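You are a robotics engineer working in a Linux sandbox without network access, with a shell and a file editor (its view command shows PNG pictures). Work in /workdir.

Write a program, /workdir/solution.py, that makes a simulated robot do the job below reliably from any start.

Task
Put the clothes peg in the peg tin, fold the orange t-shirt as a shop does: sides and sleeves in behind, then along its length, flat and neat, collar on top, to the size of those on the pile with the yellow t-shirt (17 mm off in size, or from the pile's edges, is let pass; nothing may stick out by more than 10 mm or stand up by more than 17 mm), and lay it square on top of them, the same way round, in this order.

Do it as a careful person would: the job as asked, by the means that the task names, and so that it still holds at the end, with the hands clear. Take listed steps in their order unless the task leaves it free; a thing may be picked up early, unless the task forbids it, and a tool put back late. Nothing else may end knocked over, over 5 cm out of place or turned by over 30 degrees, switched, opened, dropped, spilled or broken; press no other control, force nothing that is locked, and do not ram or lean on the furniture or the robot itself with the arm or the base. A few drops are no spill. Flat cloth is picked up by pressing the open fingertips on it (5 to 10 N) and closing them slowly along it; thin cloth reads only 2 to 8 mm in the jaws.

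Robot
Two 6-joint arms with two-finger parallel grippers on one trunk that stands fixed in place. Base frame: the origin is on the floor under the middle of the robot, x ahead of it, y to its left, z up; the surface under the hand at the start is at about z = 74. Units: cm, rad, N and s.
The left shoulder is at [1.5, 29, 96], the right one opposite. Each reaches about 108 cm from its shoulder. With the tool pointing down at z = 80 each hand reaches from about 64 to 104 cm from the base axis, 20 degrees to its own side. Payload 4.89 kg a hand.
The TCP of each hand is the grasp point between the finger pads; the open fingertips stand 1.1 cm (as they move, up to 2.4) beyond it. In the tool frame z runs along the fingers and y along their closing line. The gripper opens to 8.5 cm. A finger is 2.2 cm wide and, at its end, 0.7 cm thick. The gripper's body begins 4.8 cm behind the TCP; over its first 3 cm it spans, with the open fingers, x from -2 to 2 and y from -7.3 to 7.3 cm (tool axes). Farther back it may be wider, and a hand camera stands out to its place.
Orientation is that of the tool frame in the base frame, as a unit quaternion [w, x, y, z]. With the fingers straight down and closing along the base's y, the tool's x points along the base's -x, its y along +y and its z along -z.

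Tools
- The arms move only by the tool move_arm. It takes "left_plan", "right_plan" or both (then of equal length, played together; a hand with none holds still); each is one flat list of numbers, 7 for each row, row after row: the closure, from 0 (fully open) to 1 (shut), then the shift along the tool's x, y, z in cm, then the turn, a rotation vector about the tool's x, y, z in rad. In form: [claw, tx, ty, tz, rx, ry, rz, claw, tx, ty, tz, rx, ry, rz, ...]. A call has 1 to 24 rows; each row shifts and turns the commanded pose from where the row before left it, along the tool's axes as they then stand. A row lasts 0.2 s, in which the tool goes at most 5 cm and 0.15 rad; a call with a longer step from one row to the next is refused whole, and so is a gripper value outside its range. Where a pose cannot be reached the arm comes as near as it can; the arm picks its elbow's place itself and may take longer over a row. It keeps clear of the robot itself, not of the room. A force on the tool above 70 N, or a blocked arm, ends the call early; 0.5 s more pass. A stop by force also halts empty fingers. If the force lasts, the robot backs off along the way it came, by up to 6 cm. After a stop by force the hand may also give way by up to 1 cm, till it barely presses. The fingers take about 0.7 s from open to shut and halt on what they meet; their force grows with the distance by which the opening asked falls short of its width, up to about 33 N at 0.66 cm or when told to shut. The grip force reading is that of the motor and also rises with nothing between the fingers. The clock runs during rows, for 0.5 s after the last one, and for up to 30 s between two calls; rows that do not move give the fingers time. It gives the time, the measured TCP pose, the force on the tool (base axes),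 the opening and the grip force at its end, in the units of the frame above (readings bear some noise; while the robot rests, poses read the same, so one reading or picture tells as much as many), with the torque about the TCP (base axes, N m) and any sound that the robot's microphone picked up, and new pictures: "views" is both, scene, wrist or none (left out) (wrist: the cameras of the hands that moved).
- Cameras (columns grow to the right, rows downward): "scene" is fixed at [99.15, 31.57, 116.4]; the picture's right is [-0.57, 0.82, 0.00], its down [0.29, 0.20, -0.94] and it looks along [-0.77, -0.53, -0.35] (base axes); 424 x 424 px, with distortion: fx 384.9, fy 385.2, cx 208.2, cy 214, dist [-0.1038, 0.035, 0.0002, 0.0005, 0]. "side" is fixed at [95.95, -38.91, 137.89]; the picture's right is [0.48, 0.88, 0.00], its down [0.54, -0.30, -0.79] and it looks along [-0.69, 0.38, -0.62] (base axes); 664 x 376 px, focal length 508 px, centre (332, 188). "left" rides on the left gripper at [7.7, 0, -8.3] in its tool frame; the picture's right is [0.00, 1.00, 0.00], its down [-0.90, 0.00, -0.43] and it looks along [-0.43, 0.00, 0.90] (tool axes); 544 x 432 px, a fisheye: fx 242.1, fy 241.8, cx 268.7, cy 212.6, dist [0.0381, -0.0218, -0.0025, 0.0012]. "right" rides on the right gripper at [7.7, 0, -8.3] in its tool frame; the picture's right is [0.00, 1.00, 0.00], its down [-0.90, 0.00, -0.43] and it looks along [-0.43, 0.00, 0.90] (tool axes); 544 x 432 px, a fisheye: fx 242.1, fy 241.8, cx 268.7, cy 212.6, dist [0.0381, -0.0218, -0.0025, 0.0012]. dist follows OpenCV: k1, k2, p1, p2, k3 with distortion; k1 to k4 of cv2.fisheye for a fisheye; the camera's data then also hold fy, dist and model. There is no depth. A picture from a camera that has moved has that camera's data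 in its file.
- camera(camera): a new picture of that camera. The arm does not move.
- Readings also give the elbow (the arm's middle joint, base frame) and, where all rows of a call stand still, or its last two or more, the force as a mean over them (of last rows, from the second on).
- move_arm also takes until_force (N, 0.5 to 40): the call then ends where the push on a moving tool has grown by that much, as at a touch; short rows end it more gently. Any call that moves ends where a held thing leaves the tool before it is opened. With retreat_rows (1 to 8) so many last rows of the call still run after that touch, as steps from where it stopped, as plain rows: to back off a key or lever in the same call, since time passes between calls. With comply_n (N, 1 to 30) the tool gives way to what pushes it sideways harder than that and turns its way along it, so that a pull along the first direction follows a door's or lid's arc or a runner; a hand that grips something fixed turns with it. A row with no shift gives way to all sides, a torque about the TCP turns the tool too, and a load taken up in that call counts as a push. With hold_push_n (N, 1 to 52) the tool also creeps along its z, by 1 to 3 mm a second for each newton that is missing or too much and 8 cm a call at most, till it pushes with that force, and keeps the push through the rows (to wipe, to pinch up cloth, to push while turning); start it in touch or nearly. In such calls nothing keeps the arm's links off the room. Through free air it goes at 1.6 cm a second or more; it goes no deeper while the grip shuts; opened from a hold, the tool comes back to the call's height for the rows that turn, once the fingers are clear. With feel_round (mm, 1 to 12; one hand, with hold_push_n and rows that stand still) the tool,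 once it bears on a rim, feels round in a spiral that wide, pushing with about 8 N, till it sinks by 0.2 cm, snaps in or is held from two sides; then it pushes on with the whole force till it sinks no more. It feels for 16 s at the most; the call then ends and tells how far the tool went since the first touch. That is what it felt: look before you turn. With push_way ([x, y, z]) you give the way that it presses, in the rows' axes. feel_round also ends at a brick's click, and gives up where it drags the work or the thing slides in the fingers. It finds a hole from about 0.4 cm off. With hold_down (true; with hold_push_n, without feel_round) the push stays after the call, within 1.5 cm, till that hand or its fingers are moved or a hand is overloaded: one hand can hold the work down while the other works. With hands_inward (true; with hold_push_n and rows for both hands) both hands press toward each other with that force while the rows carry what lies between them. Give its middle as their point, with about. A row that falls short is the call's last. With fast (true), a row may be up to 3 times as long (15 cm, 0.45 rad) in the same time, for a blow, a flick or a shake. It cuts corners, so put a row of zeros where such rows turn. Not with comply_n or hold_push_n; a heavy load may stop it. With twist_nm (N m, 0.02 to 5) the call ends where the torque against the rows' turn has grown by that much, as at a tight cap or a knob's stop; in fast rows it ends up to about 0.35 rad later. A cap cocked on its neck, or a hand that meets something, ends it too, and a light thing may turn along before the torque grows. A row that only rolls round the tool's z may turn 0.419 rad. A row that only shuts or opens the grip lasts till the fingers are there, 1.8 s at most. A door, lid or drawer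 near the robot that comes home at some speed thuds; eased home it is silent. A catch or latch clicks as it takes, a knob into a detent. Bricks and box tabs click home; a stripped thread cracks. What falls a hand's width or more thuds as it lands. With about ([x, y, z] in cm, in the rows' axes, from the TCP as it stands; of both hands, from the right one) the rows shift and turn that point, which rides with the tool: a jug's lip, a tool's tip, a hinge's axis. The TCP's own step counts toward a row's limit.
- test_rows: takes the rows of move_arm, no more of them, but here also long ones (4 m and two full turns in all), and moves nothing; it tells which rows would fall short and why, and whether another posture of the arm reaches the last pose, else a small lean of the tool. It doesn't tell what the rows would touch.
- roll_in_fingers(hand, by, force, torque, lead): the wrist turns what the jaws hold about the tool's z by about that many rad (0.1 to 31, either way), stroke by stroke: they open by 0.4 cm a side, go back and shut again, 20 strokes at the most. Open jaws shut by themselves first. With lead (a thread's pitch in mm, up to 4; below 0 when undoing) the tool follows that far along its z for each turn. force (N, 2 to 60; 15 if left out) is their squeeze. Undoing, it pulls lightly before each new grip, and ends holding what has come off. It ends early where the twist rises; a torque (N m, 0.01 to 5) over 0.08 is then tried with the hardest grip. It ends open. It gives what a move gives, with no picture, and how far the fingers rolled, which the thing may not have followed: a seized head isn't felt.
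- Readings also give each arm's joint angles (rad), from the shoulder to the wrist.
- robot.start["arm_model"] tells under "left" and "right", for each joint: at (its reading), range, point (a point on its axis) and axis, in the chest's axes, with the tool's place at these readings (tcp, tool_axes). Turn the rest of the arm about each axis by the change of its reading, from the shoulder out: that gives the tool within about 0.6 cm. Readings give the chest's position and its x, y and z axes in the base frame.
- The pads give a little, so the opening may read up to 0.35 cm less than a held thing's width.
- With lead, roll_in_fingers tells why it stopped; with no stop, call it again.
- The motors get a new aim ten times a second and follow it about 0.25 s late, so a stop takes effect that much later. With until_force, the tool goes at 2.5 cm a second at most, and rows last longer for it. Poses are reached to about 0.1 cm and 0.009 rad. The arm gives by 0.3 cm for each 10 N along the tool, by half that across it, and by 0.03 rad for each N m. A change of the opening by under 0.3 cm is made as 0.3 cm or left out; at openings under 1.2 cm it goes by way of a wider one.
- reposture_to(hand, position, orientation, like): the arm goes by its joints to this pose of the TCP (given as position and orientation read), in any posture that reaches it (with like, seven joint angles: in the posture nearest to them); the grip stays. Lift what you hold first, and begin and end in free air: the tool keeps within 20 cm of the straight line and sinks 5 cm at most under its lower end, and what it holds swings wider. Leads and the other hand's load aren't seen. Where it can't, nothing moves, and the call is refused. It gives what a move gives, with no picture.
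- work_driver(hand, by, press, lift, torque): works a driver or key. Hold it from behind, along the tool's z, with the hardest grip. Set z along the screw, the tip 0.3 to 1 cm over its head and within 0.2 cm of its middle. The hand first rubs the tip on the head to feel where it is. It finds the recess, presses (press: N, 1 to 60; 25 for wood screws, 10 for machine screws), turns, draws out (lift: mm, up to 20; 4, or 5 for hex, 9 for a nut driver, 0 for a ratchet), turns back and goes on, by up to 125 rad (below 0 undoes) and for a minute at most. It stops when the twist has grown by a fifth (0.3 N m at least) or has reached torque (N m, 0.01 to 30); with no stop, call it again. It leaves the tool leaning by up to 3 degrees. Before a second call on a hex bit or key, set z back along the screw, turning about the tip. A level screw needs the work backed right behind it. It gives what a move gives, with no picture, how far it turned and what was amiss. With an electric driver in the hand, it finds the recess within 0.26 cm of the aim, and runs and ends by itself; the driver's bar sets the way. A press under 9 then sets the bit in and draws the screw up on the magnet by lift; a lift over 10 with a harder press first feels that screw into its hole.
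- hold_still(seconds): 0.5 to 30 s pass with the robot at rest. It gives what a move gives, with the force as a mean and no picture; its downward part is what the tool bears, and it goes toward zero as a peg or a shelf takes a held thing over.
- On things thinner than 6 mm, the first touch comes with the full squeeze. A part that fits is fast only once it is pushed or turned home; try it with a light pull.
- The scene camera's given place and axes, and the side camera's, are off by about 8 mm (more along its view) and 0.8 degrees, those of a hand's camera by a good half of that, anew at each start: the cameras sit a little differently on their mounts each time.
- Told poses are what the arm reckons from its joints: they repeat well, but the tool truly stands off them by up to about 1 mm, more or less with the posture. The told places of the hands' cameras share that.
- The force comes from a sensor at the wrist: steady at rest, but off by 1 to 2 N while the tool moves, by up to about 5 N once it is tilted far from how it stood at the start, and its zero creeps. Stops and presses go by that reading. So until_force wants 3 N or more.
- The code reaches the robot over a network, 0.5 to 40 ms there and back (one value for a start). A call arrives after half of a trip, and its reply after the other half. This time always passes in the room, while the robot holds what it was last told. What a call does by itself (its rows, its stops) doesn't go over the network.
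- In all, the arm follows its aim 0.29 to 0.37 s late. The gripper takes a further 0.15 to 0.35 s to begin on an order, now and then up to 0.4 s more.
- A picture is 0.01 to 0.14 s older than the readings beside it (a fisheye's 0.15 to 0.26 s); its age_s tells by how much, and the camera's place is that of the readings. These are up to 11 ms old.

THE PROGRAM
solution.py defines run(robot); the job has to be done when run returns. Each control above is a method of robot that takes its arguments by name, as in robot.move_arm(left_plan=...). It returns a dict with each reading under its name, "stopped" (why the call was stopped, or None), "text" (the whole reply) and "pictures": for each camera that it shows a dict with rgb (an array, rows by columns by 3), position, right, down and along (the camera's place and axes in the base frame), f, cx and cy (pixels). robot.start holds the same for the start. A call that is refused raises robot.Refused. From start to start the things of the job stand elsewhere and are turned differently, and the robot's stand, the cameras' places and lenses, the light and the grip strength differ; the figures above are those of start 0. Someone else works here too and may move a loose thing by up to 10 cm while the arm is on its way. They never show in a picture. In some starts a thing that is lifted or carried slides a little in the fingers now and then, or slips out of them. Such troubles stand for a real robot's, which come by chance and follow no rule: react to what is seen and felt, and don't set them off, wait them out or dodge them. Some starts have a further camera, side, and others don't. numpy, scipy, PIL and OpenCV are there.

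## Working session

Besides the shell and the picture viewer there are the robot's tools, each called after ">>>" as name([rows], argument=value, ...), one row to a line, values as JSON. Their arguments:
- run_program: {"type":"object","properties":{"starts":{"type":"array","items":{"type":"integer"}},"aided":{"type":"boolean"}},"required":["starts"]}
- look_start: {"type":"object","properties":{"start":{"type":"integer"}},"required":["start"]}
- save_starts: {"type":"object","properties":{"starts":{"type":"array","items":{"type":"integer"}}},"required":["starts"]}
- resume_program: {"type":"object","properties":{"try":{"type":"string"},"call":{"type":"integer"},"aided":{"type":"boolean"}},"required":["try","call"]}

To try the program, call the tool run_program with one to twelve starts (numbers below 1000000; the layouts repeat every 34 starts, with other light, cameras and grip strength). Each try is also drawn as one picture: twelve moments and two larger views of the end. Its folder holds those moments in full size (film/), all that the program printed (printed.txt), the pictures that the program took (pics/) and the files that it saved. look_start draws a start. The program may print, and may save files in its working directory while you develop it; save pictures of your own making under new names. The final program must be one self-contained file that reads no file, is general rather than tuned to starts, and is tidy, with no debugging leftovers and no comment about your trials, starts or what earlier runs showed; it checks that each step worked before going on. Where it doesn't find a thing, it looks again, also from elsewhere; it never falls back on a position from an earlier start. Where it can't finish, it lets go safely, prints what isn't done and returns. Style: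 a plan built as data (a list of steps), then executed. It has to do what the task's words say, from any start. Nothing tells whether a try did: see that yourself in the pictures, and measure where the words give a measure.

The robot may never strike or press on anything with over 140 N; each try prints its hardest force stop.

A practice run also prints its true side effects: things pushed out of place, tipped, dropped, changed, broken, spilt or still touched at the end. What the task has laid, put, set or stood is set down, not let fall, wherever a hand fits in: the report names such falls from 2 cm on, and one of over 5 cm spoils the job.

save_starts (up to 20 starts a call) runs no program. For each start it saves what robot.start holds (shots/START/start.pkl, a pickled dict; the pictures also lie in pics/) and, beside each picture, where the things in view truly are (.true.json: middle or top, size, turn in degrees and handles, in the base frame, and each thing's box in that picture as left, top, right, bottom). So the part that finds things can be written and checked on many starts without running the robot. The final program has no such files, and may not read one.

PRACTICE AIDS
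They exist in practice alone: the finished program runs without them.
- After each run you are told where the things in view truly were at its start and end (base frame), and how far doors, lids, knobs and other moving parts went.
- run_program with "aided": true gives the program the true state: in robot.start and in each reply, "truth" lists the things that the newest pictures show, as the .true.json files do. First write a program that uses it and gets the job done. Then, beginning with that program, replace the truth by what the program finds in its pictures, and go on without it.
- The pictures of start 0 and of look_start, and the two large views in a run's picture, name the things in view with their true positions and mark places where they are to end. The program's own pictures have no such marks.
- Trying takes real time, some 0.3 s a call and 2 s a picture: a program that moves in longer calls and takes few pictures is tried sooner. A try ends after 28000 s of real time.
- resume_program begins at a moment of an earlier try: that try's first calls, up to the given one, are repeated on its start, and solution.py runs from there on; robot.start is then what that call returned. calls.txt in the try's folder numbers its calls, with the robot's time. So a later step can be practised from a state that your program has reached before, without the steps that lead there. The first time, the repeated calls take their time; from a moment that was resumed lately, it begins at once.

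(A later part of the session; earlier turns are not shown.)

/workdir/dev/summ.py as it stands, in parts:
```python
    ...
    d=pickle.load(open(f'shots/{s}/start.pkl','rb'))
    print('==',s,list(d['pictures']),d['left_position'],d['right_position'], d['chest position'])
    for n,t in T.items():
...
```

View /workdir/dev/m0.jpg

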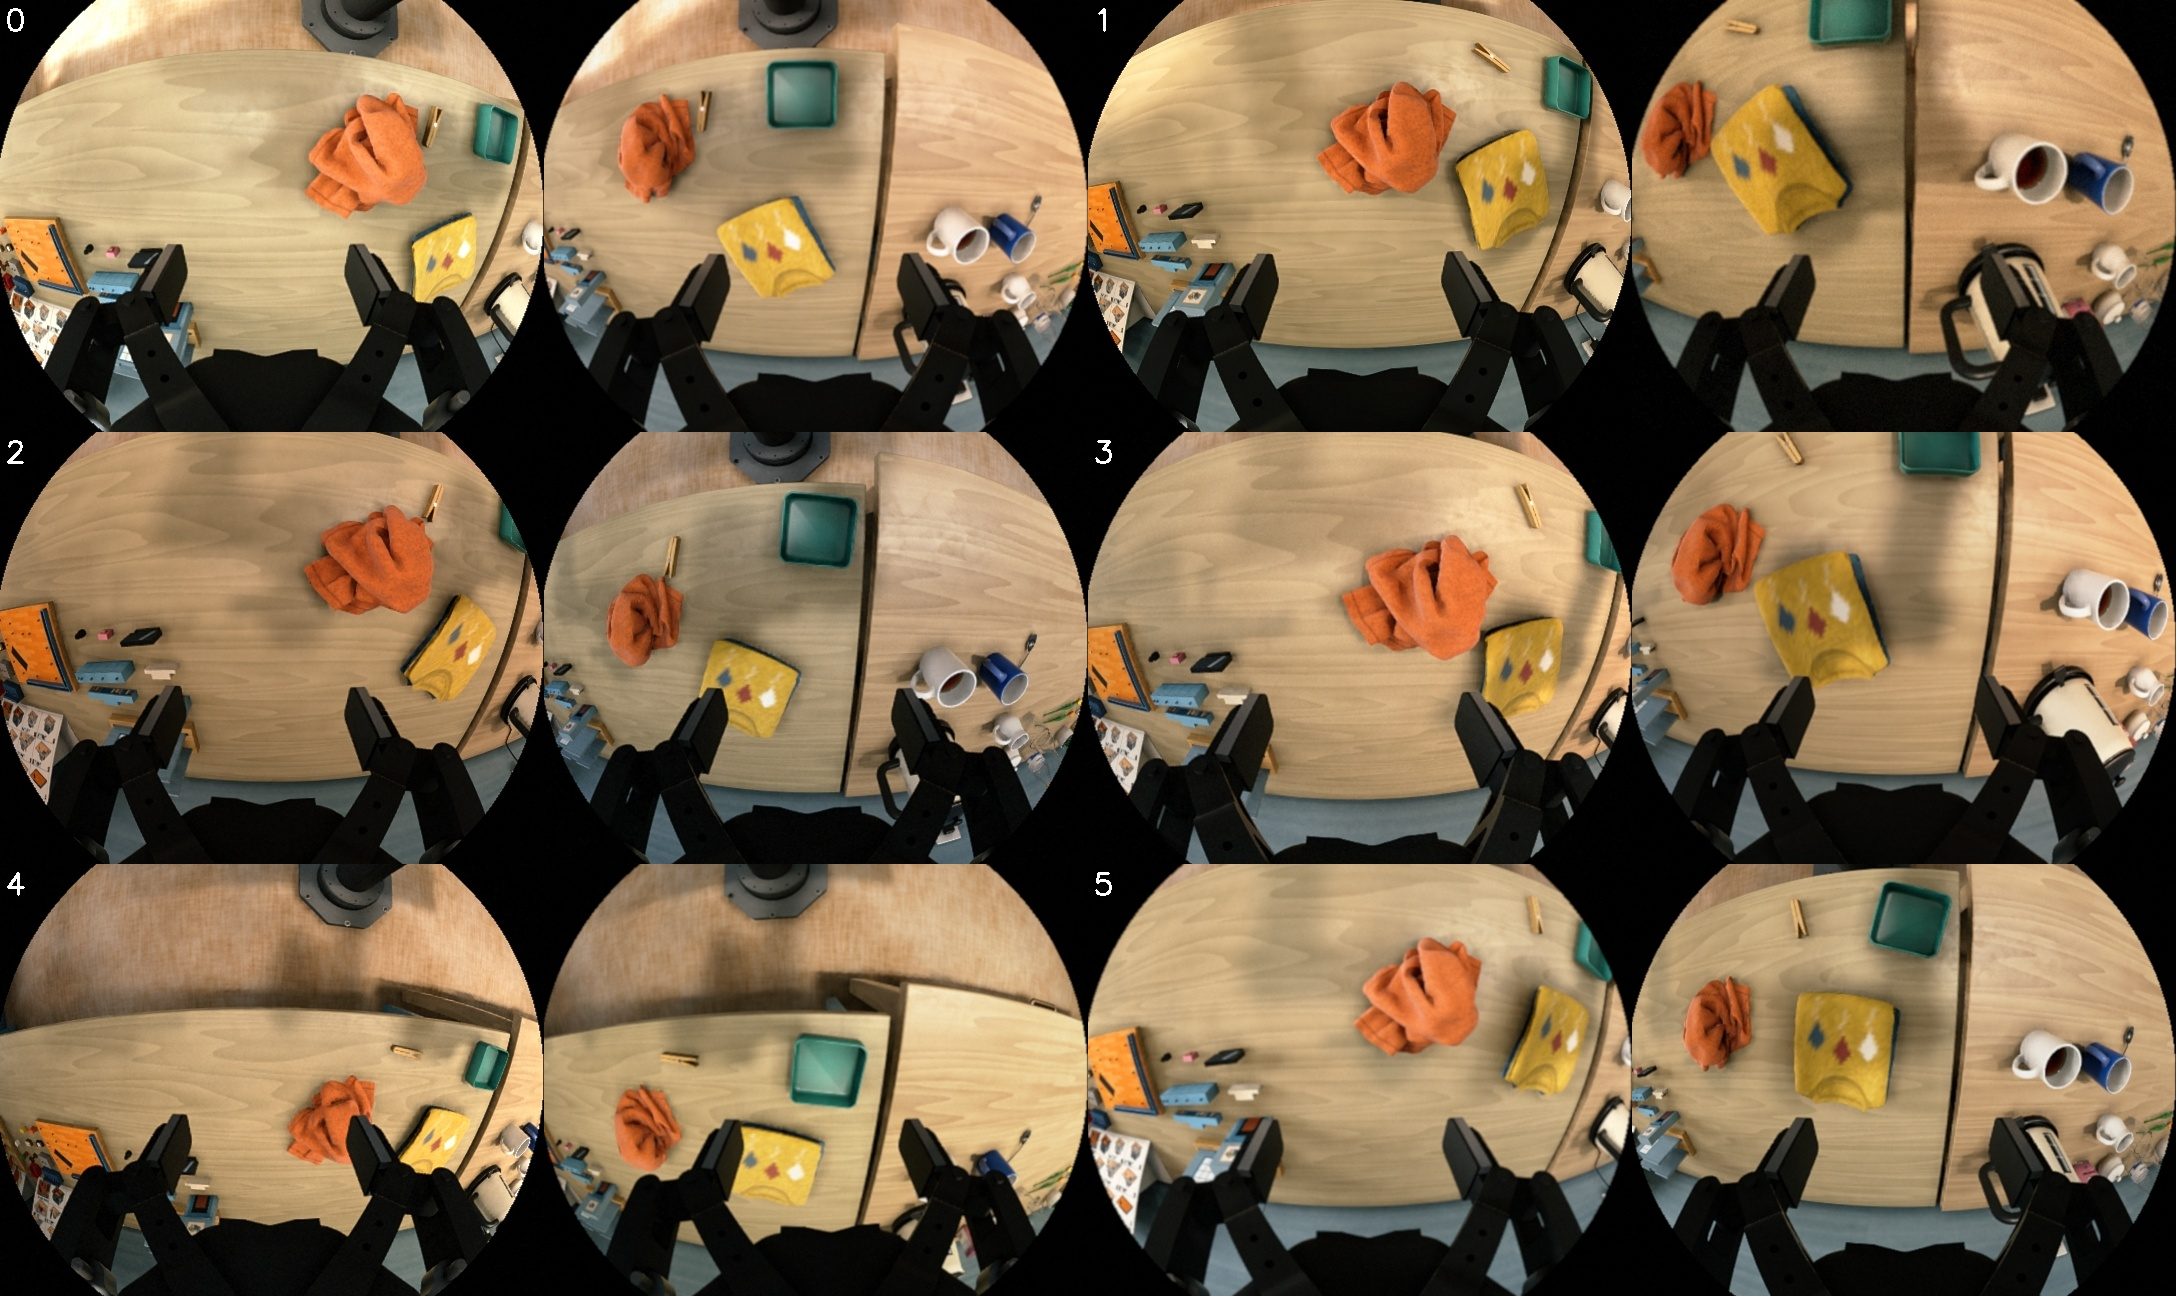

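```bash
cd /workdir; cat > dev/geo.py <<'E'
import numpy as np, cv2, json, glob, pickle
def project(cam,P):
    P=np.asarray(P,float)-np.asarray(cam['position'])
    x=P@np.asarray(cam['right']);y=P@np.asarray(cam['down']);z=P@np.asarray(cam['along'])
    fx=cam['f'];fy=cam.get('fy',fx)
    if cam.get('model')=='fisheye':
        r=np.hypot(x,y)+1e-9;t=np.arctan2(r,z);k=cam['dist'];t2=t*t
        d=t*(1+t2*(k[0]+t2*(k[1]+t2*(k[2]+t2*k[3]))))
        u,v=x/r*d,y/r*d
    else:
        u,v=x/z,y/z
        if 'dist' in cam:
            k1,k2,p1,p2,k3=cam['dist'];r2=u*u+v*v;g=1+r2*(k1+r2*(k2+r2*k3))
            u,v=u*g+2*p1*u*v+p2*(r2+2*u*u),v*g+p1*(r2+2*v*v)+2*p2*u*v
    return np.stack([cam['cx']+fx*u,cam['cy']+fy*v],-1)
def ortho(cam,x0,x1,y0,y1,z,s=10):
    # top view: up = +x, left = +y
    xs=x1-(np.arange(int((x1-x0)*s))+.5)/s; ys=y1-(np.arange(int((y1-y0)*s))+.5)/s
    X,Y=np.meshgrid(xs,ys,indexing='ij')
    uv=project(cam,np.stack([X,Y,X*0+z],-1)).astype(np.float32)
    return cv2.remap(cam['rgb'],uv[...,0],uv[...,1],cv2.INTER_CUBIC)
def truth(s):
    T={}
    for f in glob.glob(f'/workdir/shots/{s}/pics/*.true.json'):
        for t in json.load(open(f))['things']:
            if 'centre' in t: T[t['name']]=t
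    return T
def start(s): return pickle.load(open(f'/workdir/shots/{s}/start.pkl','rb'))
E
cat > dev/m2.py <<'E'
from geo import *
ims=[]
for s in range(34):
    d=start(s);T=truth(s);o=T['orange t-shirt'];c=np.array(o['centre'])
    oc=np.array(o['own_corners'])-c
    a=oc[2]-oc[0]
    print(s,c,'ang %.0f'%np.degrees(np.arctan2(a[1],a[0])),np.round(np.linalg.norm(oc[:,:2],axis=1),1),np.round(np.array(o['neck'])-c,1),o['top_z'],'pile',T.get('folded yellow t-shirt',{}).get('centre'),T.get('folded yellow t-shirt',{}).get('yaw'),'tv',T.get('miniature television',{}).get('centre'), list(d['pictures'])[3:])
    im=ortho(d['pictures']['right'],c[0]-17,c[0]+17,c[1]-17,c[1]+17,77,8)[:,:,::-1].copy()
    cv2.putText(im,str(s),(5,30),0,1,(255,255,255),2);ims.append(im)
ims.append(im*0)
cv2.imwrite('m.jpg',np.vstack([np.hstack(ims[i:i+7]) for i in range(0,35,7)]))
E
cd dev; python3 m2.py
```

```text
0 [ 53.7 -20.2  77.2] ang -26 [ 7.9  0.7 11.   9.4] [ 8.7 -0.8 -2.7] 85.1 pile [76.4, 3.6, 77.1] -66.0 tv [73.5, -61.0, 76.7] ['side']
1 [ 52.2 -10.3  77.2] ang -48 [ 8.   0.7 11.1  9.4] [ 7.7 -3.9 -2.7] 85.1 pile [60.9, 12.7, 77.1] -62.0 tv None ['side']
2 [ 60.5 -20.7  77.2] ang -50 [ 7.9  0.8 11.   9.5] [ 7.6 -4.1 -2.7] 85.1 pile [76.9, 0.5, 77.1] -115.0 tv [73.5, -61.0, 76.7] ['side']
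3 [ 53.2 -20.4  77.2] ang -59 [ 8.   0.8 11.   9.5] [ 6.9 -5.2 -2.7] 85.1 pile [67.0, 0.2, 77.1] -76.0 tv [63.5, -56.0, 76.7] ['side']
4 [ 76.  -21.2  77.2] ang -21 [ 7.9  0.7 11.   9.4] [ 8.7  0.  -2.7] 85.1 pile [84.4, 7.4, 77.1] -104.0 tv None ['side']
5 [ 59.1 -20.9  77.2] ang -37 [ 7.9  0.7 11.   9.4] [ 8.4 -2.4 -2.7] 85.1 pile [66.1, 7.7, 77.1] -100.0 tv [68.5, -56.0, 76.7] ['side']
6 [ 61.4 -14.7  77.2] ang -46 [ 8.   0.7 11.   9.4] [ 7.8 -3.7 -2.7] 85.1 pile [78.2, 10.5, 77.1] -106.0 tv [73.5, -51.0, 76.7] ['side']
7 [ 50.5 -25.4  77.2] ang -50 [ 7.9  0.8 11.1  9.4] [ 7.6 -4.2 -2.7] 85.1 pile [66.5, 0.8, 77.1] -94.0 tv [68.5, -66.0, 76.7] ['side']
8 [ 80.  -10.3  77.2] ang -41 [ 8.   0.8 11.   9.5] [ 8.2 -2.9 -2.7] 85.1 pile [85.2, 18.2, 77.1] -82.0 tv [88.5, -46.0, 76.7] ['side']
9 [ 46.5 -23.8  77.2] ang -24 [ 7.9  0.7 11.   9.4] [ 8.7 -0.4 -2.7] 85.1 pile [66.8, 0.5, 77.1] -105.0 tv None ['side']
10 [ 72.  -23.3  77.2] ang -53 [ 7.9  0.8 11.   9.5] [ 7.3 -4.6 -2.7] 85.1 pile None None tv None ['side']
11 [ 54.5 -25.5  77.2] ang -37 [ 7.9  0.8 11.   9.5] [ 8.4 -2.3 -2.7] 85.1 pile [63.3, -3.2, 77.1] -64.0 tv [68.5, -66.0, 76.7] ['side']
12 [ 50.7 -11.6  77.2] ang -48 [ 8.   0.7 11.1  9.4] [ 7.7 -3.9 -2.7] 85.1 pile [66.9, 11.3, 77.1] -65.0 tv [63.5, -51.0, 76.7] ['side']
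13 [ 55.1 -11.4  77.2] ang -38 [ 7.9  0.7 11.   9.5] [ 8.3 -2.5 -2.7] 85.1 pile [70.4, 9.4, 77.1] -76.0 tv [68.5, -56.0, 76.7] ['side']
14 [ 66.3 -24.9  77.2] ang -58 [ 7.9  0.8 11.   9.4] [ 6.9 -5.2 -2.7] 85.1 pile [78.2, 6.4, 77.1] -79.0 tv [78.5, -56.0, 76.7] ['side']
15 [73.3  5.9 77.2] ang -41 [ 8.   0.8 11.   9.5] [ 8.1 -2.9 -2.7] 85.1 pile [89.9, 26.0, 77.1] -80.0 tv None ['side']
16 [ 70.  -20.2  77.2] ang -16 [ 8.   0.8 11.   9.5] [ 8.6  0.8 -2.7] 85.1 pile None None tv None ['side']
17 [ 51.3 -21.6  77.2] ang -30 [ 7.9  0.7 11.1  9.4] [ 8.6 -1.4 -2.7] 85.1 pile [74.2, 2.0, 77.1] -89.0 tv [73.5, -61.0, 76.7] ['side']
18 [ 51.9 -21.2  77.2] ang -33 [ 8.   0.8 11.   9.5] [ 8.4 -1.9 -2.7] 85.1 pile [71.5, 9.0, 77.1] -79.0 tv [68.5, -56.0, 76.7] ['side']
19 [ 71.1 -25.6  77.2] ang -39 [ 8.   0.8 11.   9.5] [ 8.2 -2.6 -2.7] 85.1 pile [81.4, -2.7, 77.1] -101.0 tv [78.5, -61.0, 76.7] ['side']
20 [ 85.7 -29.7  77.2] ang -26 [ 7.9  0.7 11.1  9.4] [ 8.7 -0.7 -2.7] 85.1 pile None None tv None ['side']
21 [ 45.4 -35.4  77.2] ang -13 [ 7.9  0.7 11.   9.4] [ 8.6  1.2 -2.7] 85.1 pile [68.1, -7.4, 77.1] -98.0 tv [63.5, -66.0, 76.7] ['side']
22 [ 52.3 -23.2  77.2] ang -14 [ 7.9  0.7 11.1  9.4] [ 8.6  1.1 -2.7] 85.1 pile [65.2, 1.9, 77.1] -67.0 tv [63.5, -61.0, 76.7] ['side']
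23 [ 55.2 -22.2  77.2] ang -36 [ 7.9  0.8 11.   9.5] [ 8.4 -2.2 -2.7] 85.1 pile [59.3, 2.1, 77.1] -79.0 tv [63.5, -56.0, 76.7] ['side']
24 [ 51.4 -19.4  77.2] ang -46 [ 8.   0.8 11.1  9.5] [ 7.8 -3.6 -2.7] 85.1 pile [65.4, 8.7, 77.1] -101.0 tv [63.5, -56.0, 76.7] ['side']
25 [70.2 14.8 77.2] ang -22 [ 8.   0.8 11.1  9.5] [ 8.6 -0.1 -2.7] 85.1 pile None None tv None ['side']
26 [69.5  0.5 77.2] ang -41 [ 8.   0.8 11.   9.5] [ 8.1 -2.9 -2.7] 85.1 pile [88.4, 15.8, 77.1] -94.0 tv None ['side']
27 [ 45.7 -29.6  77.2] ang -43 [ 7.9  0.7 11.   9.4] [ 8.1 -3.3 -2.7] 85.1 pile [62.7, 5.2, 77.1] -82.0 tv [63.5, -61.0, 76.7] ['side']
28 [ 66.2 -19.   77.2] ang -38 [ 7.9  0.7 11.   9.4] [ 8.3 -2.5 -2.7] 85.1 pile [81.8, 3.2, 77.1] -71.0 tv [78.5, -61.0, 76.7] ['side']
29 [ 61.7 -31.7  77.2] ang -45 [ 7.9  0.9 11.   9.4] [ 7.9 -3.5 -2.7] 85.1 pile [81.7, -2.1, 77.1] -61.0 tv [78.5, -66.0, 76.7] ['side']
30 [44.6 -3.8 77.2] ang -31 [ 7.9  0.8 11.1  9.4] [ 8.6 -1.5 -2.7] 85.1 pile [62.4, 12.7, 77.1] -94.0 tv [63.5, -46.0, 76.7] ['side']
31 [ 86.9 -19.4  77.2] ang -34 [ 7.9  0.8 11.   9.5] [ 8.4 -2.  -2.7] 85.1 pile None None tv None ['side']
32 [ 82.3 -13.1  77.2] ang -49 [ 7.9  0.8 11.   9.5] [ 7.7 -4.1 -2.7] 85.1 pile [88.2, 18.1, 77.1] -98.0 tv None ['side']
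33 [ 44.  -12.8  77.2] ang -13 [ 8.   0.8 11.1  9.5] [ 8.6  1.2 -2.7] 85.1 pile [57.9, 13.6, 77.1] -90.0 tv [63.5, -51.0, 76.7] ['side']Traceback (most recent call last):
  File "/workdir/dev/m2.py", line 11, in <module>
    cv2.imwrite('m.jpg',np.vstack([np.hstack(ims[i:i+7]) for i in range(0,35,7)]))
                                   ~~~~~~~~~^^^^^^^^^^^^
    return _nx.concatenate(arrs, 1, dtype=dtype, casting=casting)
           ~~~~~~~~~~~~~~~^^^^^^^^^^^^^^^^^^^^^^^^^^^^^^^^^^^^^^^
ValueError: all the input array dimensions except for the concatenation axis must match exactly, but along dimension 0, the array at index 0 has size 272 and the array at index 5 has size 271
```

View /workdir/dev/m.jpg

```text
The path /workdir/dev/m.jpg does not exist. Please provide a valid path.
```

```bash
cd /workdir/dev; sed -i 's/int((x1-x0)\*s)/round((x1-x0)*s)/; s/int((y1-y0)\*s)/round((y1-y0)*s)/' geo.py; python3 m2.py >/dev/null
```

```text
(no output)
```

View /workdir/dev/m.jpg

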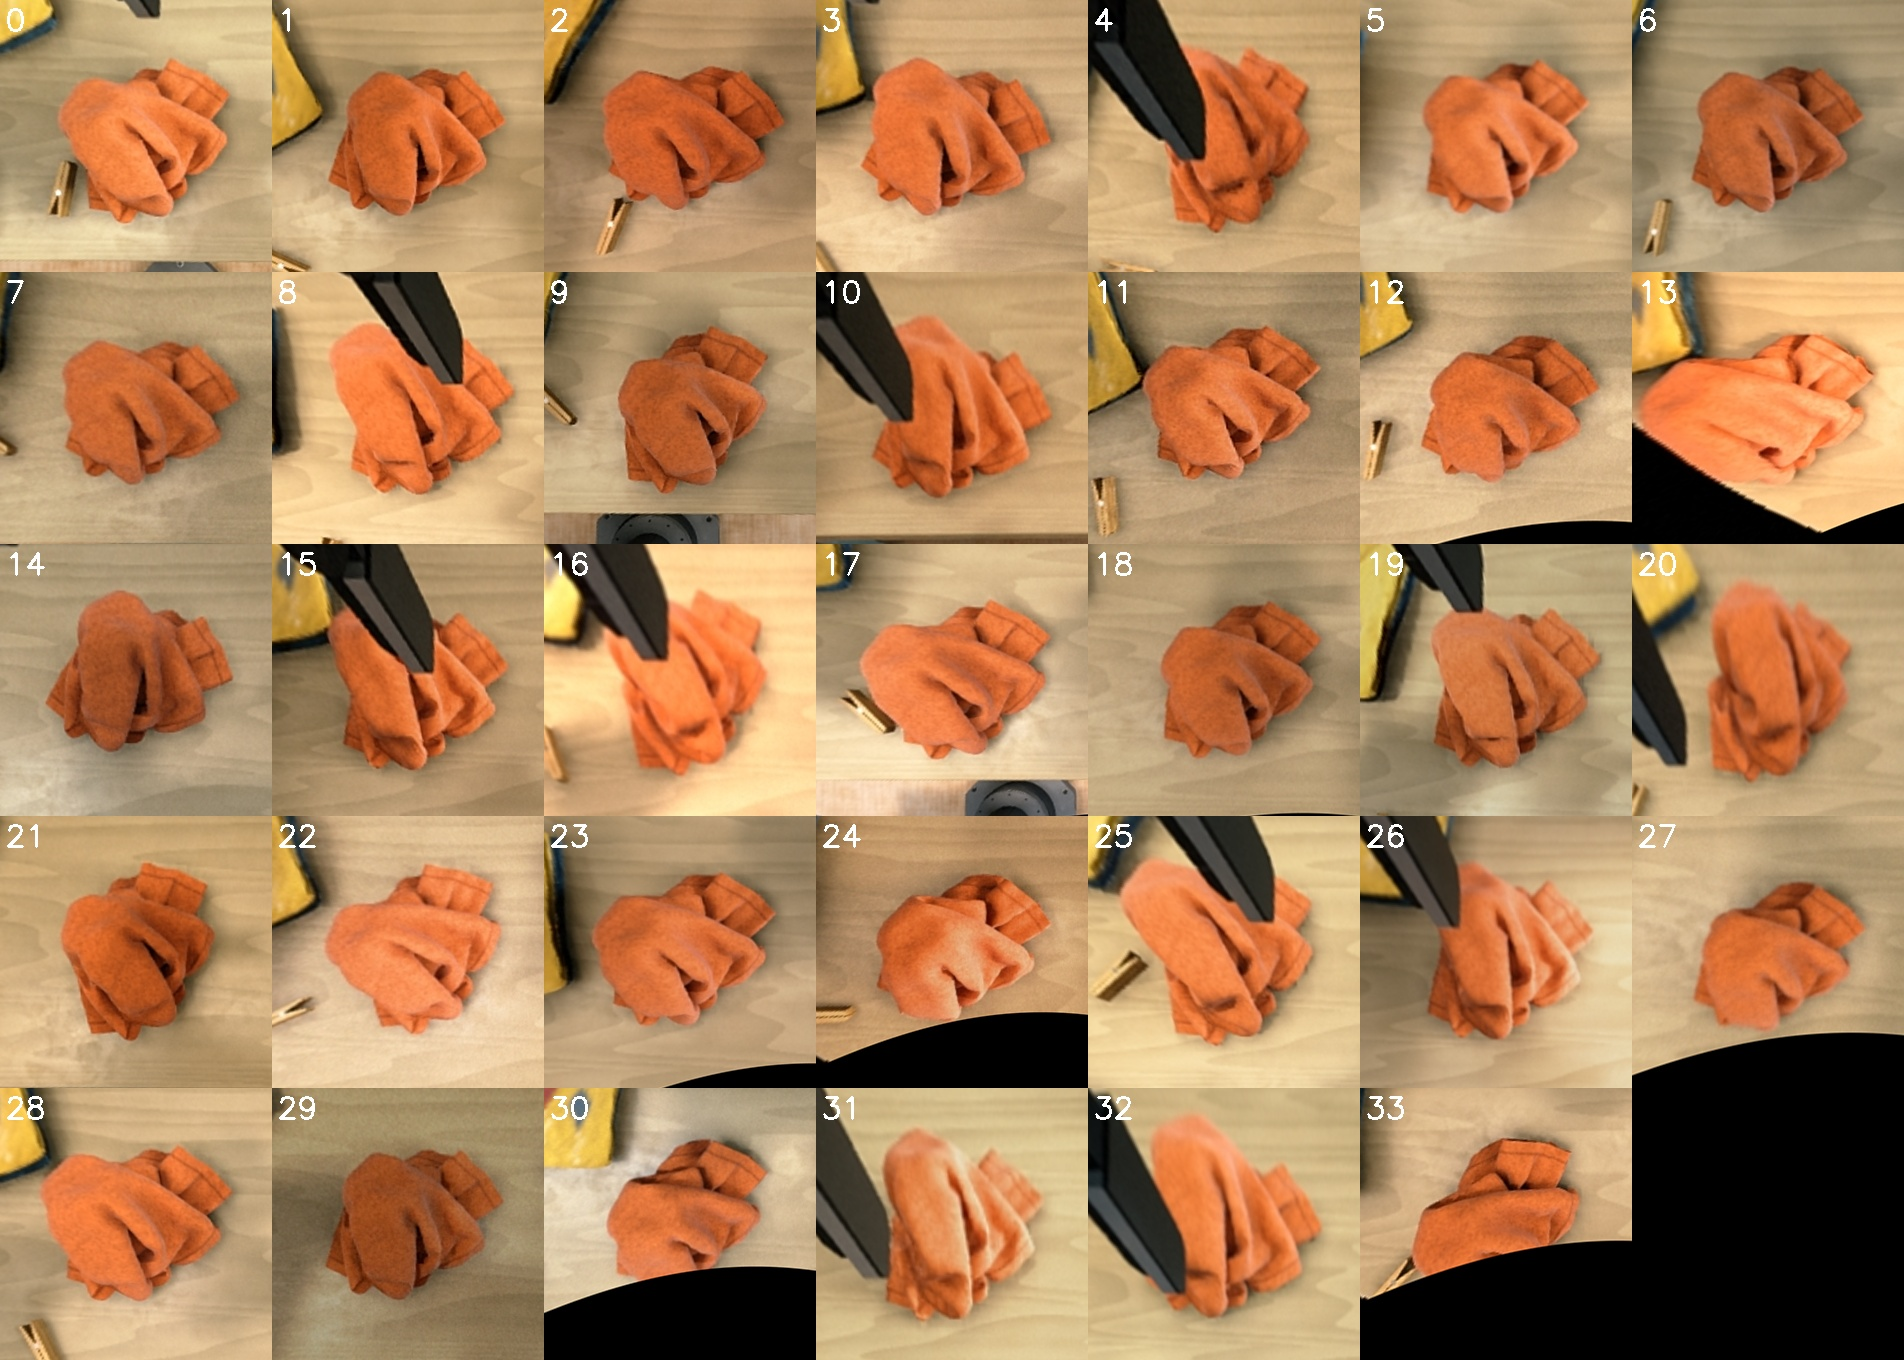

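```bash
cd /workdir/dev; cat > m3.py <<'E'
from geo import *
ims=[]
for s in (0,1,20,25,21,31):
    d=start(s)
    a=ortho(d['pictures']['right'],15,135,-100,10,74,4);b=ortho(d['pictures']['left'],15,135,10,70,74,4)
    im=np.hstack([b,a])[:,:,::-1].copy()
    for x in range(20,135,10):
        cv2.line(im,(0,(135-x)*4),(8,(135-x)*4),(0,0,255));cv2.putText(im,str(x),(10,(135-x)*4+4),0,.4,(0,0,255))
    for y in range(-90,70,10):
        cv2.line(im,((70-y)*4,0),((70-y)*4,8),(0,0,255));cv2.putText(im,str(y),((70-y)*4-10,20),0,.4,(0,0,255))
    cv2.putText(im,str(s),(50,60),0,1,(255,255,255),2);ims.append(im)
cv2.imwrite('m.jpg',np.vstack([np.hstack(ims[i:i+2]) for i in range(0,6,2)]))
E
python3 m3.py
```

```text
(no output)
```

View /workdir/dev/m.jpg

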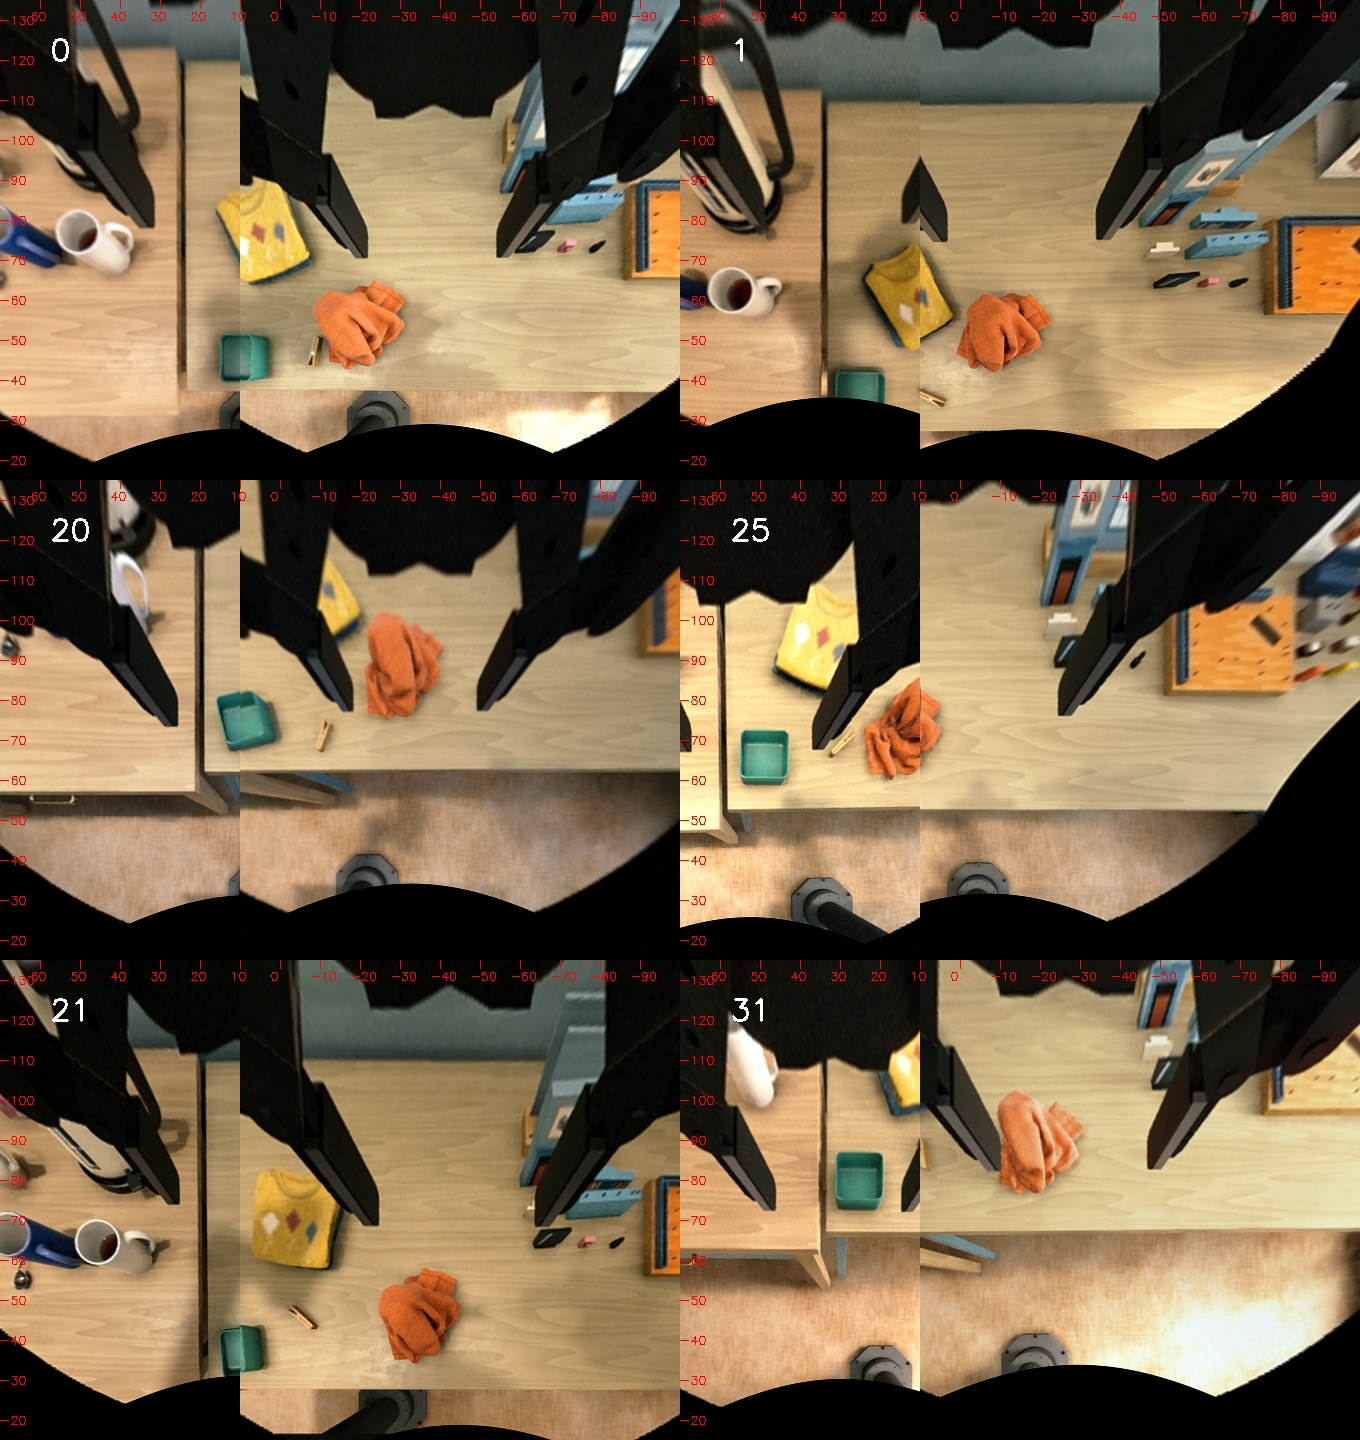

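```bash
cd /workdir/dev; cat > lib0.py <<'E'
import numpy as np, cv2, pickle, time
from scipy.spatial.transform import Rotation as Rot
HANDS=('left','right')
def tool(yaw=0.,tilt=0.,tdir=None,roll=0.):
    """yaw deg about base z; tilt deg: fingers lean toward direction tdir (deg; default yaw)"""
    R=Rot.from_euler('z',yaw,degrees=True).as_matrix()@np.diag([-1.,1,-1])
    if tilt:
        a=np.radians(yaw if tdir is None else tdir)
        R=Rot.from_rotvec(np.radians(tilt)*np.array([np.sin(a),-np.cos(a),0])).as_matrix()@R
    return R
def quat(q): return Rot.from_quat([q[1],q[2],q[3],q[0]]).as_matrix()
class Bot:
    def __init__(s,robot):
        s.r=robot;s.last=robot.start;s.claw={h:(0. if robot.start[h+'_gripper_width']>8 else 1. if robot.start[h+'_gripper_width']<1.5 else 1-robot.start[h+'_gripper_width']/8.5) for h in HANDS};s.n=0
    def pose(s,h): return np.array(s.last[h+'_position'],float),quat(s.last[h+'_orientation'])
    def take(s,r):
        if 'left_position' in r: s.last=r
        if r.get('stopped'): print('STOP',r['stopped'])
        return r
    def go(s,step=4.5,turn=.14,settle=0,**kw):
        """left=[(p,R,claw),...]; waypoints are synchronised"""
        tr={h:kw.pop(h) for h in HANDS if h in kw}
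        tr={h:([w] if isinstance(w,tuple) else w) for h,w in tr.items()}
        cur={h:(*s.pose(h),s.claw[h]) for h in tr};rows={h:[] for h in tr}
        for i in range(len(next(iter(tr.values())))):
            n=1;nx={}
            for h in tr:
                w=tuple(tr[h][i])+(None,)*(3-len(tr[h][i]))
                nx[h]=tuple(c if v is None else v for c,v in zip(cur[h],w))
                n=max(n,int(np.ceil(np.linalg.norm(np.array(nx[h][0])-cur[h][0])/step)),int(np.ceil(Rot.from_matrix(cur[h][1].T@nx[h][1]).magnitude()/turn)))
            for h in tr:
                p,R,c=cur[h];dp=(np.array(nx[h][0])-p)/n;rv=Rot.from_matrix(R.T@nx[h][1]).as_rotvec()/n
                for k in range(n):
                    rows[h].append([c+(nx[h][2]-c)*(k+1)/n,*(R.T@dp),*rv]);R=R@Rot.from_rotvec(rv).as_matrix()
                cur[h]=(np.array(nx[h][0],float),nx[h][1],nx[h][2])
        for h in tr: rows[h]+=[[cur[h][2],0,0,0,0,0,0]]*settle; s.claw[h]=cur[h][2]
        N=len(next(iter(rows.values())))
        for i in range(0,N,24):
            r=s.take(s.r.move_arm(**{h+'_plan':[float(v) for row in rows[h][i:i+24] for v in row] for h in tr},**kw))
            if r.get('stopped'): break
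        return r
    def show(s,tag=''):
        r=s.last
        print(tag,'t',r['clock'],*[f"| {h[0]} {r[h+'_position']} F{r[h+'_force']} w{r[h+'_gripper_width']} g{r[h+'_grasp_force']}" for h in HANDS])
        for t in r.get('truth',[]) or []:
            if isinstance(t,dict) and t.get('name')=='orange t-shirt': print('   ',t)
    def pic(s,cam,tag=None):
        r=s.r.camera(camera=cam);p=r['pictures'][cam]
        s.n+=1;pickle.dump({**p,'truth':r.get('truth')},open(f'p{s.n:02d}_{tag or cam}.pkl','wb'))
        return p
E
cat > e1.py <<'E'
def run(robot):
    b=Bot(robot)
    b.go(right=([50,-25,112],tool(0,-20)),left=([55,25,110],tool(0)));b.show('a')
    b.pic('right')
    b.go(right=([58,-27,88],tool(-30,-20)));b.show('b')
    b.pic('right')
    print(robot.camera(camera='scene').keys())
    b.go(right=([61.5,-26.5,80],tool(-30),0.5));b.show('c')
    b.go(right=([61.5,-26.5,74],None,0.5),until_force=5);b.show('touch')
    r=b.go(right=(None,None,1.0),step=1,settle=5,hold_push_n=5);b.show('shut');print(r['text'])
    b.go(right=([61.5,-26.5,90],None));b.show('up');b.pic('right')
    b.go(right=([61.5,-26.5,135],None),left=([60,15,110],tool(-90,60)));b.show('up')
    b.pic('left');b.pic('side');b.pic('scene')
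E
cat lib0.py e1.py > ../solution.py
```

```text
(no output)
```

>>> run_program(starts=[0], aided=true)

```text
start 0: the program ran to its end; ended at 16 s after 14 calls; force stops 0; side effects: child tee is still touched; picture: runs/004_start0/film.png
truly, at the start (base frame, cm): clothes peg middle [47.6, -8.5, 74.8], turned 168.0 degrees; peg tin top [45.9, 9.2, 74.4], turned -91.0 degrees; orange t-shirt middle [53.7, -20.2, 77.2], its own corners (two of the hem, then the upper outer ends) [[46.0, -22.1, 74.1], [53.0, -20.0, 74.1], [60.3, -29.0, 74.1], [47.0, -13.6, 74.1]], the middle of its top edge [62.4, -21.0, 74.5], 20% lying open; peg tin middle [45.9, 9.2, 76.0], turned -91.0 degrees; folded yellow t-shirt middle [76.4, 3.6, 77.1], turned -66.0 degrees; folded blue t-shirt middle [77.2, 4.3, 75.0], turned -69.0 degrees; miniature television middle [73.5, -61.0, 76.7], turned -86.0 degrees; mug middle [70.0, 38.0, 80.7], turned -70.0 degrees; miniature window shade middle [81.3, -59.0, 75.4], turned -88.0 degrees
truly, at the end (base frame, cm): clothes peg middle [47.6, -8.5, 74.8], turned 168.0 degrees; peg tin top [45.9, 9.2, 74.4], turned -91.0 degrees; orange t-shirt middle [59.3, -25.0, 110.6], its own corners (two of the hem, then the upper outer ends) [[66.9, -25.7, 89.5], [65.2, -20.8, 105.0], [61.6, -26.8, 131.5], [55.7, -21.6, 90.6]], the middle of its top edge [55.6, -33.4, 113.1], 10% lying open; peg tin middle [45.9, 9.2, 76.0], turned -91.0 degrees; folded yellow t-shirt middle [76.4, 3.6, 77.1], turned -66.0 degrees; mug middle [70.0, 38.0, 80.7], turned -70.0 degrees; folded blue t-shirt middle [77.2, 4.3, 75.0], turned -69.0 degrees; kettle switch middle [84.3, 37.3, 79.8], turned to 0.0 degrees (shut 0.0, open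 14.0)
truly, parts that move: kettle switch turns from 0 (shut) to 14 (open) degrees: 0 at the start, 0 to 0 on the way, 0 at the end; kettle lid turns from 0 (shut) to 82 (open) degrees: -0 at the start, -0 to -0 on the way, -0 at the end
.8, -20.3, 77.0], 'corners': [[42.9, -17.0, 74.4], [60.6, -30.9, 74.5], [64.3, -21.9, 74.2], [45.0, -11.7, 74.3]], 'top_z': 85.0, 'own_corners': [[46.0, -22.1, 74.1], [53.0, -20.0, 74.1], [60.3, -29.0, 74.1], [47.0, -13.6, 74.1]], 'lies_open': 0.2, 'neck': [62.4, -21.0, 74.5]}
shut t 11.3 | l [54.98, 24.94, 110.02] F[-0.4, -0.5, -0.9] w8.5 g0.1 | r [61.58, -26.5, 76.62] F[-0.5, 0.6, 5.1] w0.45 g32.7
    {'name': 'orange t-shirt', 'centre': [53.9, -20.4, 77.0], 'corners': [[42.9, -17.0, 74.4], [54.8, -30.6, 74.2], [64.4, -23.2, 74.2], [45.0, -11.7, 74.3]], 'top_z': 84.9, 'own_corners': [[46.0, -22.1, 74.1], [53.1, -20.1, 74.1], [61.4, -27.3, 74.0], [47.0, -13.6, 74.1]], 'lies_open': 0.2, 'neck': [62.5, -21.2, 74.5]}
clock: 11.3
left_position: [54.98, 24.94, 110.02]
left_orientation: [0.0, -0.001, 1.0, -0.001]
left_force: [-0.4, -0.5, -0.9]
left_mean force: [-0.38, -0.43, -0.85]
left_wrist_torque: [0.07, -0.05, 0.01]
left_gripper_width: 8.5
left_grasp_force: 0.1
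left_joint angles: [0.073, 0.026, 0.0, 1.653, 1.681, 1.571, 0.075]
left_elbow: [7.08, 41.18, 138.48]
right_position: [61.58, -26.5, 76.62]
right_orientation: [0.001, 0.26, 0.965, -0.001]
right_force: [-0.5, 0.6, 5.1]
right_mean force: [-0.57, 0.51, 5.29]
right_wrist_torque: [-0.05, 0.03, 0.0]
right_gripper_width: 0.45
right_grasp_force: 32.7
right_joint angles: [0.038, 0.557, 0.0, 1.937, 2.494, 1.574, 0.565]
right_elbow: [28.41, -40.41, 132.09]
right joints allow a turn about the tool's z of: [2.443, -3.491]
chest position: [0.01, -0.01, 95.99]
chest axes: [[1.0, 0.0, 0.0001], [0.0, 1.0, -0.0001], [-0.0001, 0.0001, 1.0]]
up t 12.5 | l [55.0, 24.91, 110.0] F[-0.7, -0.4, -0.4] w8.5 g0.0 | r [61.45, -26.6, 89.84] F[0.3, 0.4, -0.8] w0.45 g33.1
    {'name': 'orange t-shirt', 'centre': [54.2, -20.7, 79.1], 'corners': [[43.9, -22.0, 74.1], [60.7, -28.8, 80.7], [65.8, -22.8, 74.2], [45.0, -11.7, 74.3]], 'top_z': 89.7, 'own_corners': [[46.0, -22.1, 74.1], [54.5, -21.1, 74.1], [61.7, -26.7, 86.5], [47.0, -13.6, 74.1]], 'lies_open': 0.19, 'neck': [62.7, -21.3, 74.5]}
up t 16.0 | l [59.98, 15.02, 110.08] F[0.0, -0.5, -0.7] w8.5 g0.1 | r [61.36, -26.57, 134.99] F[0.6, 0.0, -0.5] w0.45 g32.4
    {'name': 'orange t-shirt', 'centre': [59.5, -25.1, 110.6], 'corners': [[54.9, -17.5, 91.9], [57.7, -35.7, 117.9], [69.0, -26.9, 92.1], [58.9, -16.8, 94.2]], 'top_z': 134.8, 'own_corners': [[67.7, -27.2, 89.7], [66.4, -23.4, 105.0], [61.6, -26.8, 131.6], [55.9, -21.4, 90.6]], 'lies_open': 0.1, 'neck': [57.4, -33.6, 113.0]}
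```

```bash
cd /workdir/runs/004_start0; ls . pics film; cat calls.txt; head -c 2500 printed.txt
```

```text
.:
calls.txt
film
film.png
p01_right.pkl
p02_right.pkl
p03_right.pkl
p04_left.pkl
p05_side.pkl
p06_scene.pkl
pics
printed.txt
solution.py

film:
00_0s.png
01_0s.png
02_4s.png
03_4s.png
04_4s.png
05_11s.png
06_11s.png
07_16s.png
08_16s.png
09_16s.png
10_16s.png
11_16s.png

pics:
000_left.json
000_left.png
000_right.json
000_right.png
000_scene.json
000_scene.png
000_side.json
000_side.png
002_right.json
002_right.png
004_right.json
004_right.png
005_scene.json
005_scene.png
011_right.json
011_right.png
013_left.json
013_left.png
014_side.json
014_side.png
015_scene.json
015_scene.png
1 1.5 s move_arm
2 1.6 s camera
3 3.4 s move_arm
4 3.4 s camera
5 3.5 s camera
6 4.8 s move_arm
7 7.2 s move_arm
8 11.3 s move_arm
9 12.5 s move_arm
10 12.5 s camera
11 16.0 s move_arm
12 16.0 s camera
13 16.1 s camera
14 16.1 s camera
a t 1.5 | l [54.97, 24.98, 110.03] F[-0.2, -0.2, -0.6] w8.5 g0.0 | r [49.98, -25.06, 112.05] F[0.4, -0.7, -0.3] w8.5 g0.1
    {'name': 'orange t-shirt', 'centre': [53.7, -20.2, 77.2], 'corners': [[42.9, -17.0, 74.4], [60.5, -31.0, 74.8], [64.3, -22.8, 74.2], [45.0, -11.7, 74.3]], 'top_z': 85.1, 'own_corners': [[46.0, -22.1, 74.1], [53.0, -20.0, 74.1], [60.3, -29.0, 74.1], [47.0, -13.6, 74.1]], 'lies_open': 0.2, 'neck': [62.4, -21.0, 74.5]}
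b t 3.4 | l [54.98, 24.94, 110.02] F[0.0, 0.0, -0.7] w8.5 g0.1 | r [57.86, -26.86, 87.96] F[-0.1, -0.3, 0.0] w8.5 g0.0
    {'name': 'orange t-shirt', 'centre': [53.7, -20.2, 77.2], 'corners': [[42.9, -17.0, 74.4], [60.5, -31.0, 74.8], [64.3, -22.8, 74.2], [45.0, -11.7, 74.3]], 'top_z': 85.1, 'own_corners': [[46.0, -22.1, 74.1], [53.0, -20.0, 74.1], [60.3, -29.0, 74.1], [47.0, -13.6, 74.1]], 'lies_open': 0.2, 'neck': [62.4, -21.0, 74.5]}
dict_keys(['stopped', 'text', 'taken', 'truth', 'pictures'])
c t 4.8 | l [54.99, 24.95, 110.01] F[0.1, 0.1, -1.0] w8.5 g0.0 | r [61.56, -26.5, 79.95] F[-0.3, -0.1, 0.7] w4.27 g0.0
    {'name': 'orange t-shirt', 'centre': [53.7, -20.2, 77.2], 'corners': [[42.9, -17.0, 74.4], [60.5, -31.0, 74.8], [64.3, -22.8, 74.2], [45.0, -11.7, 74.3]], 'top_z': 85.1, 'own_corners': [[46.0, -22.1, 74.1], [53.0, -20.0, 74.1], [60.3, -29.0, 74.1], [47.0, -13.6, 74.1]], 'lies_open': 0.2, 'neck': [62.4, -21.0, 74.5]}
STOP stopped in row 2 (right hand): the force on the tool changed by as much as was asked; the commanded pose now lies on the row's line, as far along as the tool got
touch t 7.2 | l [54.99, 24.94, 110.02] F[-0.2, -0.5, -0.7] w8.5 g0.0 | r [61.59, -26.47, 76.46] F[-1.2, -0.1, 2.5] w4.27 g0.1
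    {'name': 'orange t-shirt', 'centre': [53.8, -20.3, 77.0], 'corners': [[42.9, -17.0, 74.4], [60.6, -30.9, 74.5], [64.3, -21.9, 74.2], [45.0, -11.7, 74.3]], 'top_z': 85.0, 'own_corners': [[46.0, -22.1, 74.1], [53.0, -20.0, 74.1], [60.3, -29.0, 74.1], [47.0, -13.6, 74.1]], 'lies_open': 0.2, 'neck': [62.4, -21.0, 74.5]}
shut t 11.3 | l [54.98, 24.94, 110.02] F[-0.4, -0.5, -0.9] w8.5 g0.1 | r [61.58, -26.5, 76.62] F[-0.5, 0.6, 5.1] w0.45 g32.7
    {'name': 'orange t-shirt', 'centre': [53.9, -20.4, 77.0], 'corners': [[42.9, -17.0, 74.4], [54.8, -30.6, 74.2], [64.4, -23.2, 74.2], [45.0, -11.7, 74.3]], 'top_z': 84.9, 'own_corners': [[46.0, -22.1, 74.1], [53.1, -20.1, 74.1], [61.4, -27.3, 74.0], [47.0, -13.6, 74.1]], 'lies_open': 0.2, 'neck': [62.5, -21.2, 74.5]}
clock: 11.3
left_position: [54.98, 24.94, 110.02]
l
```

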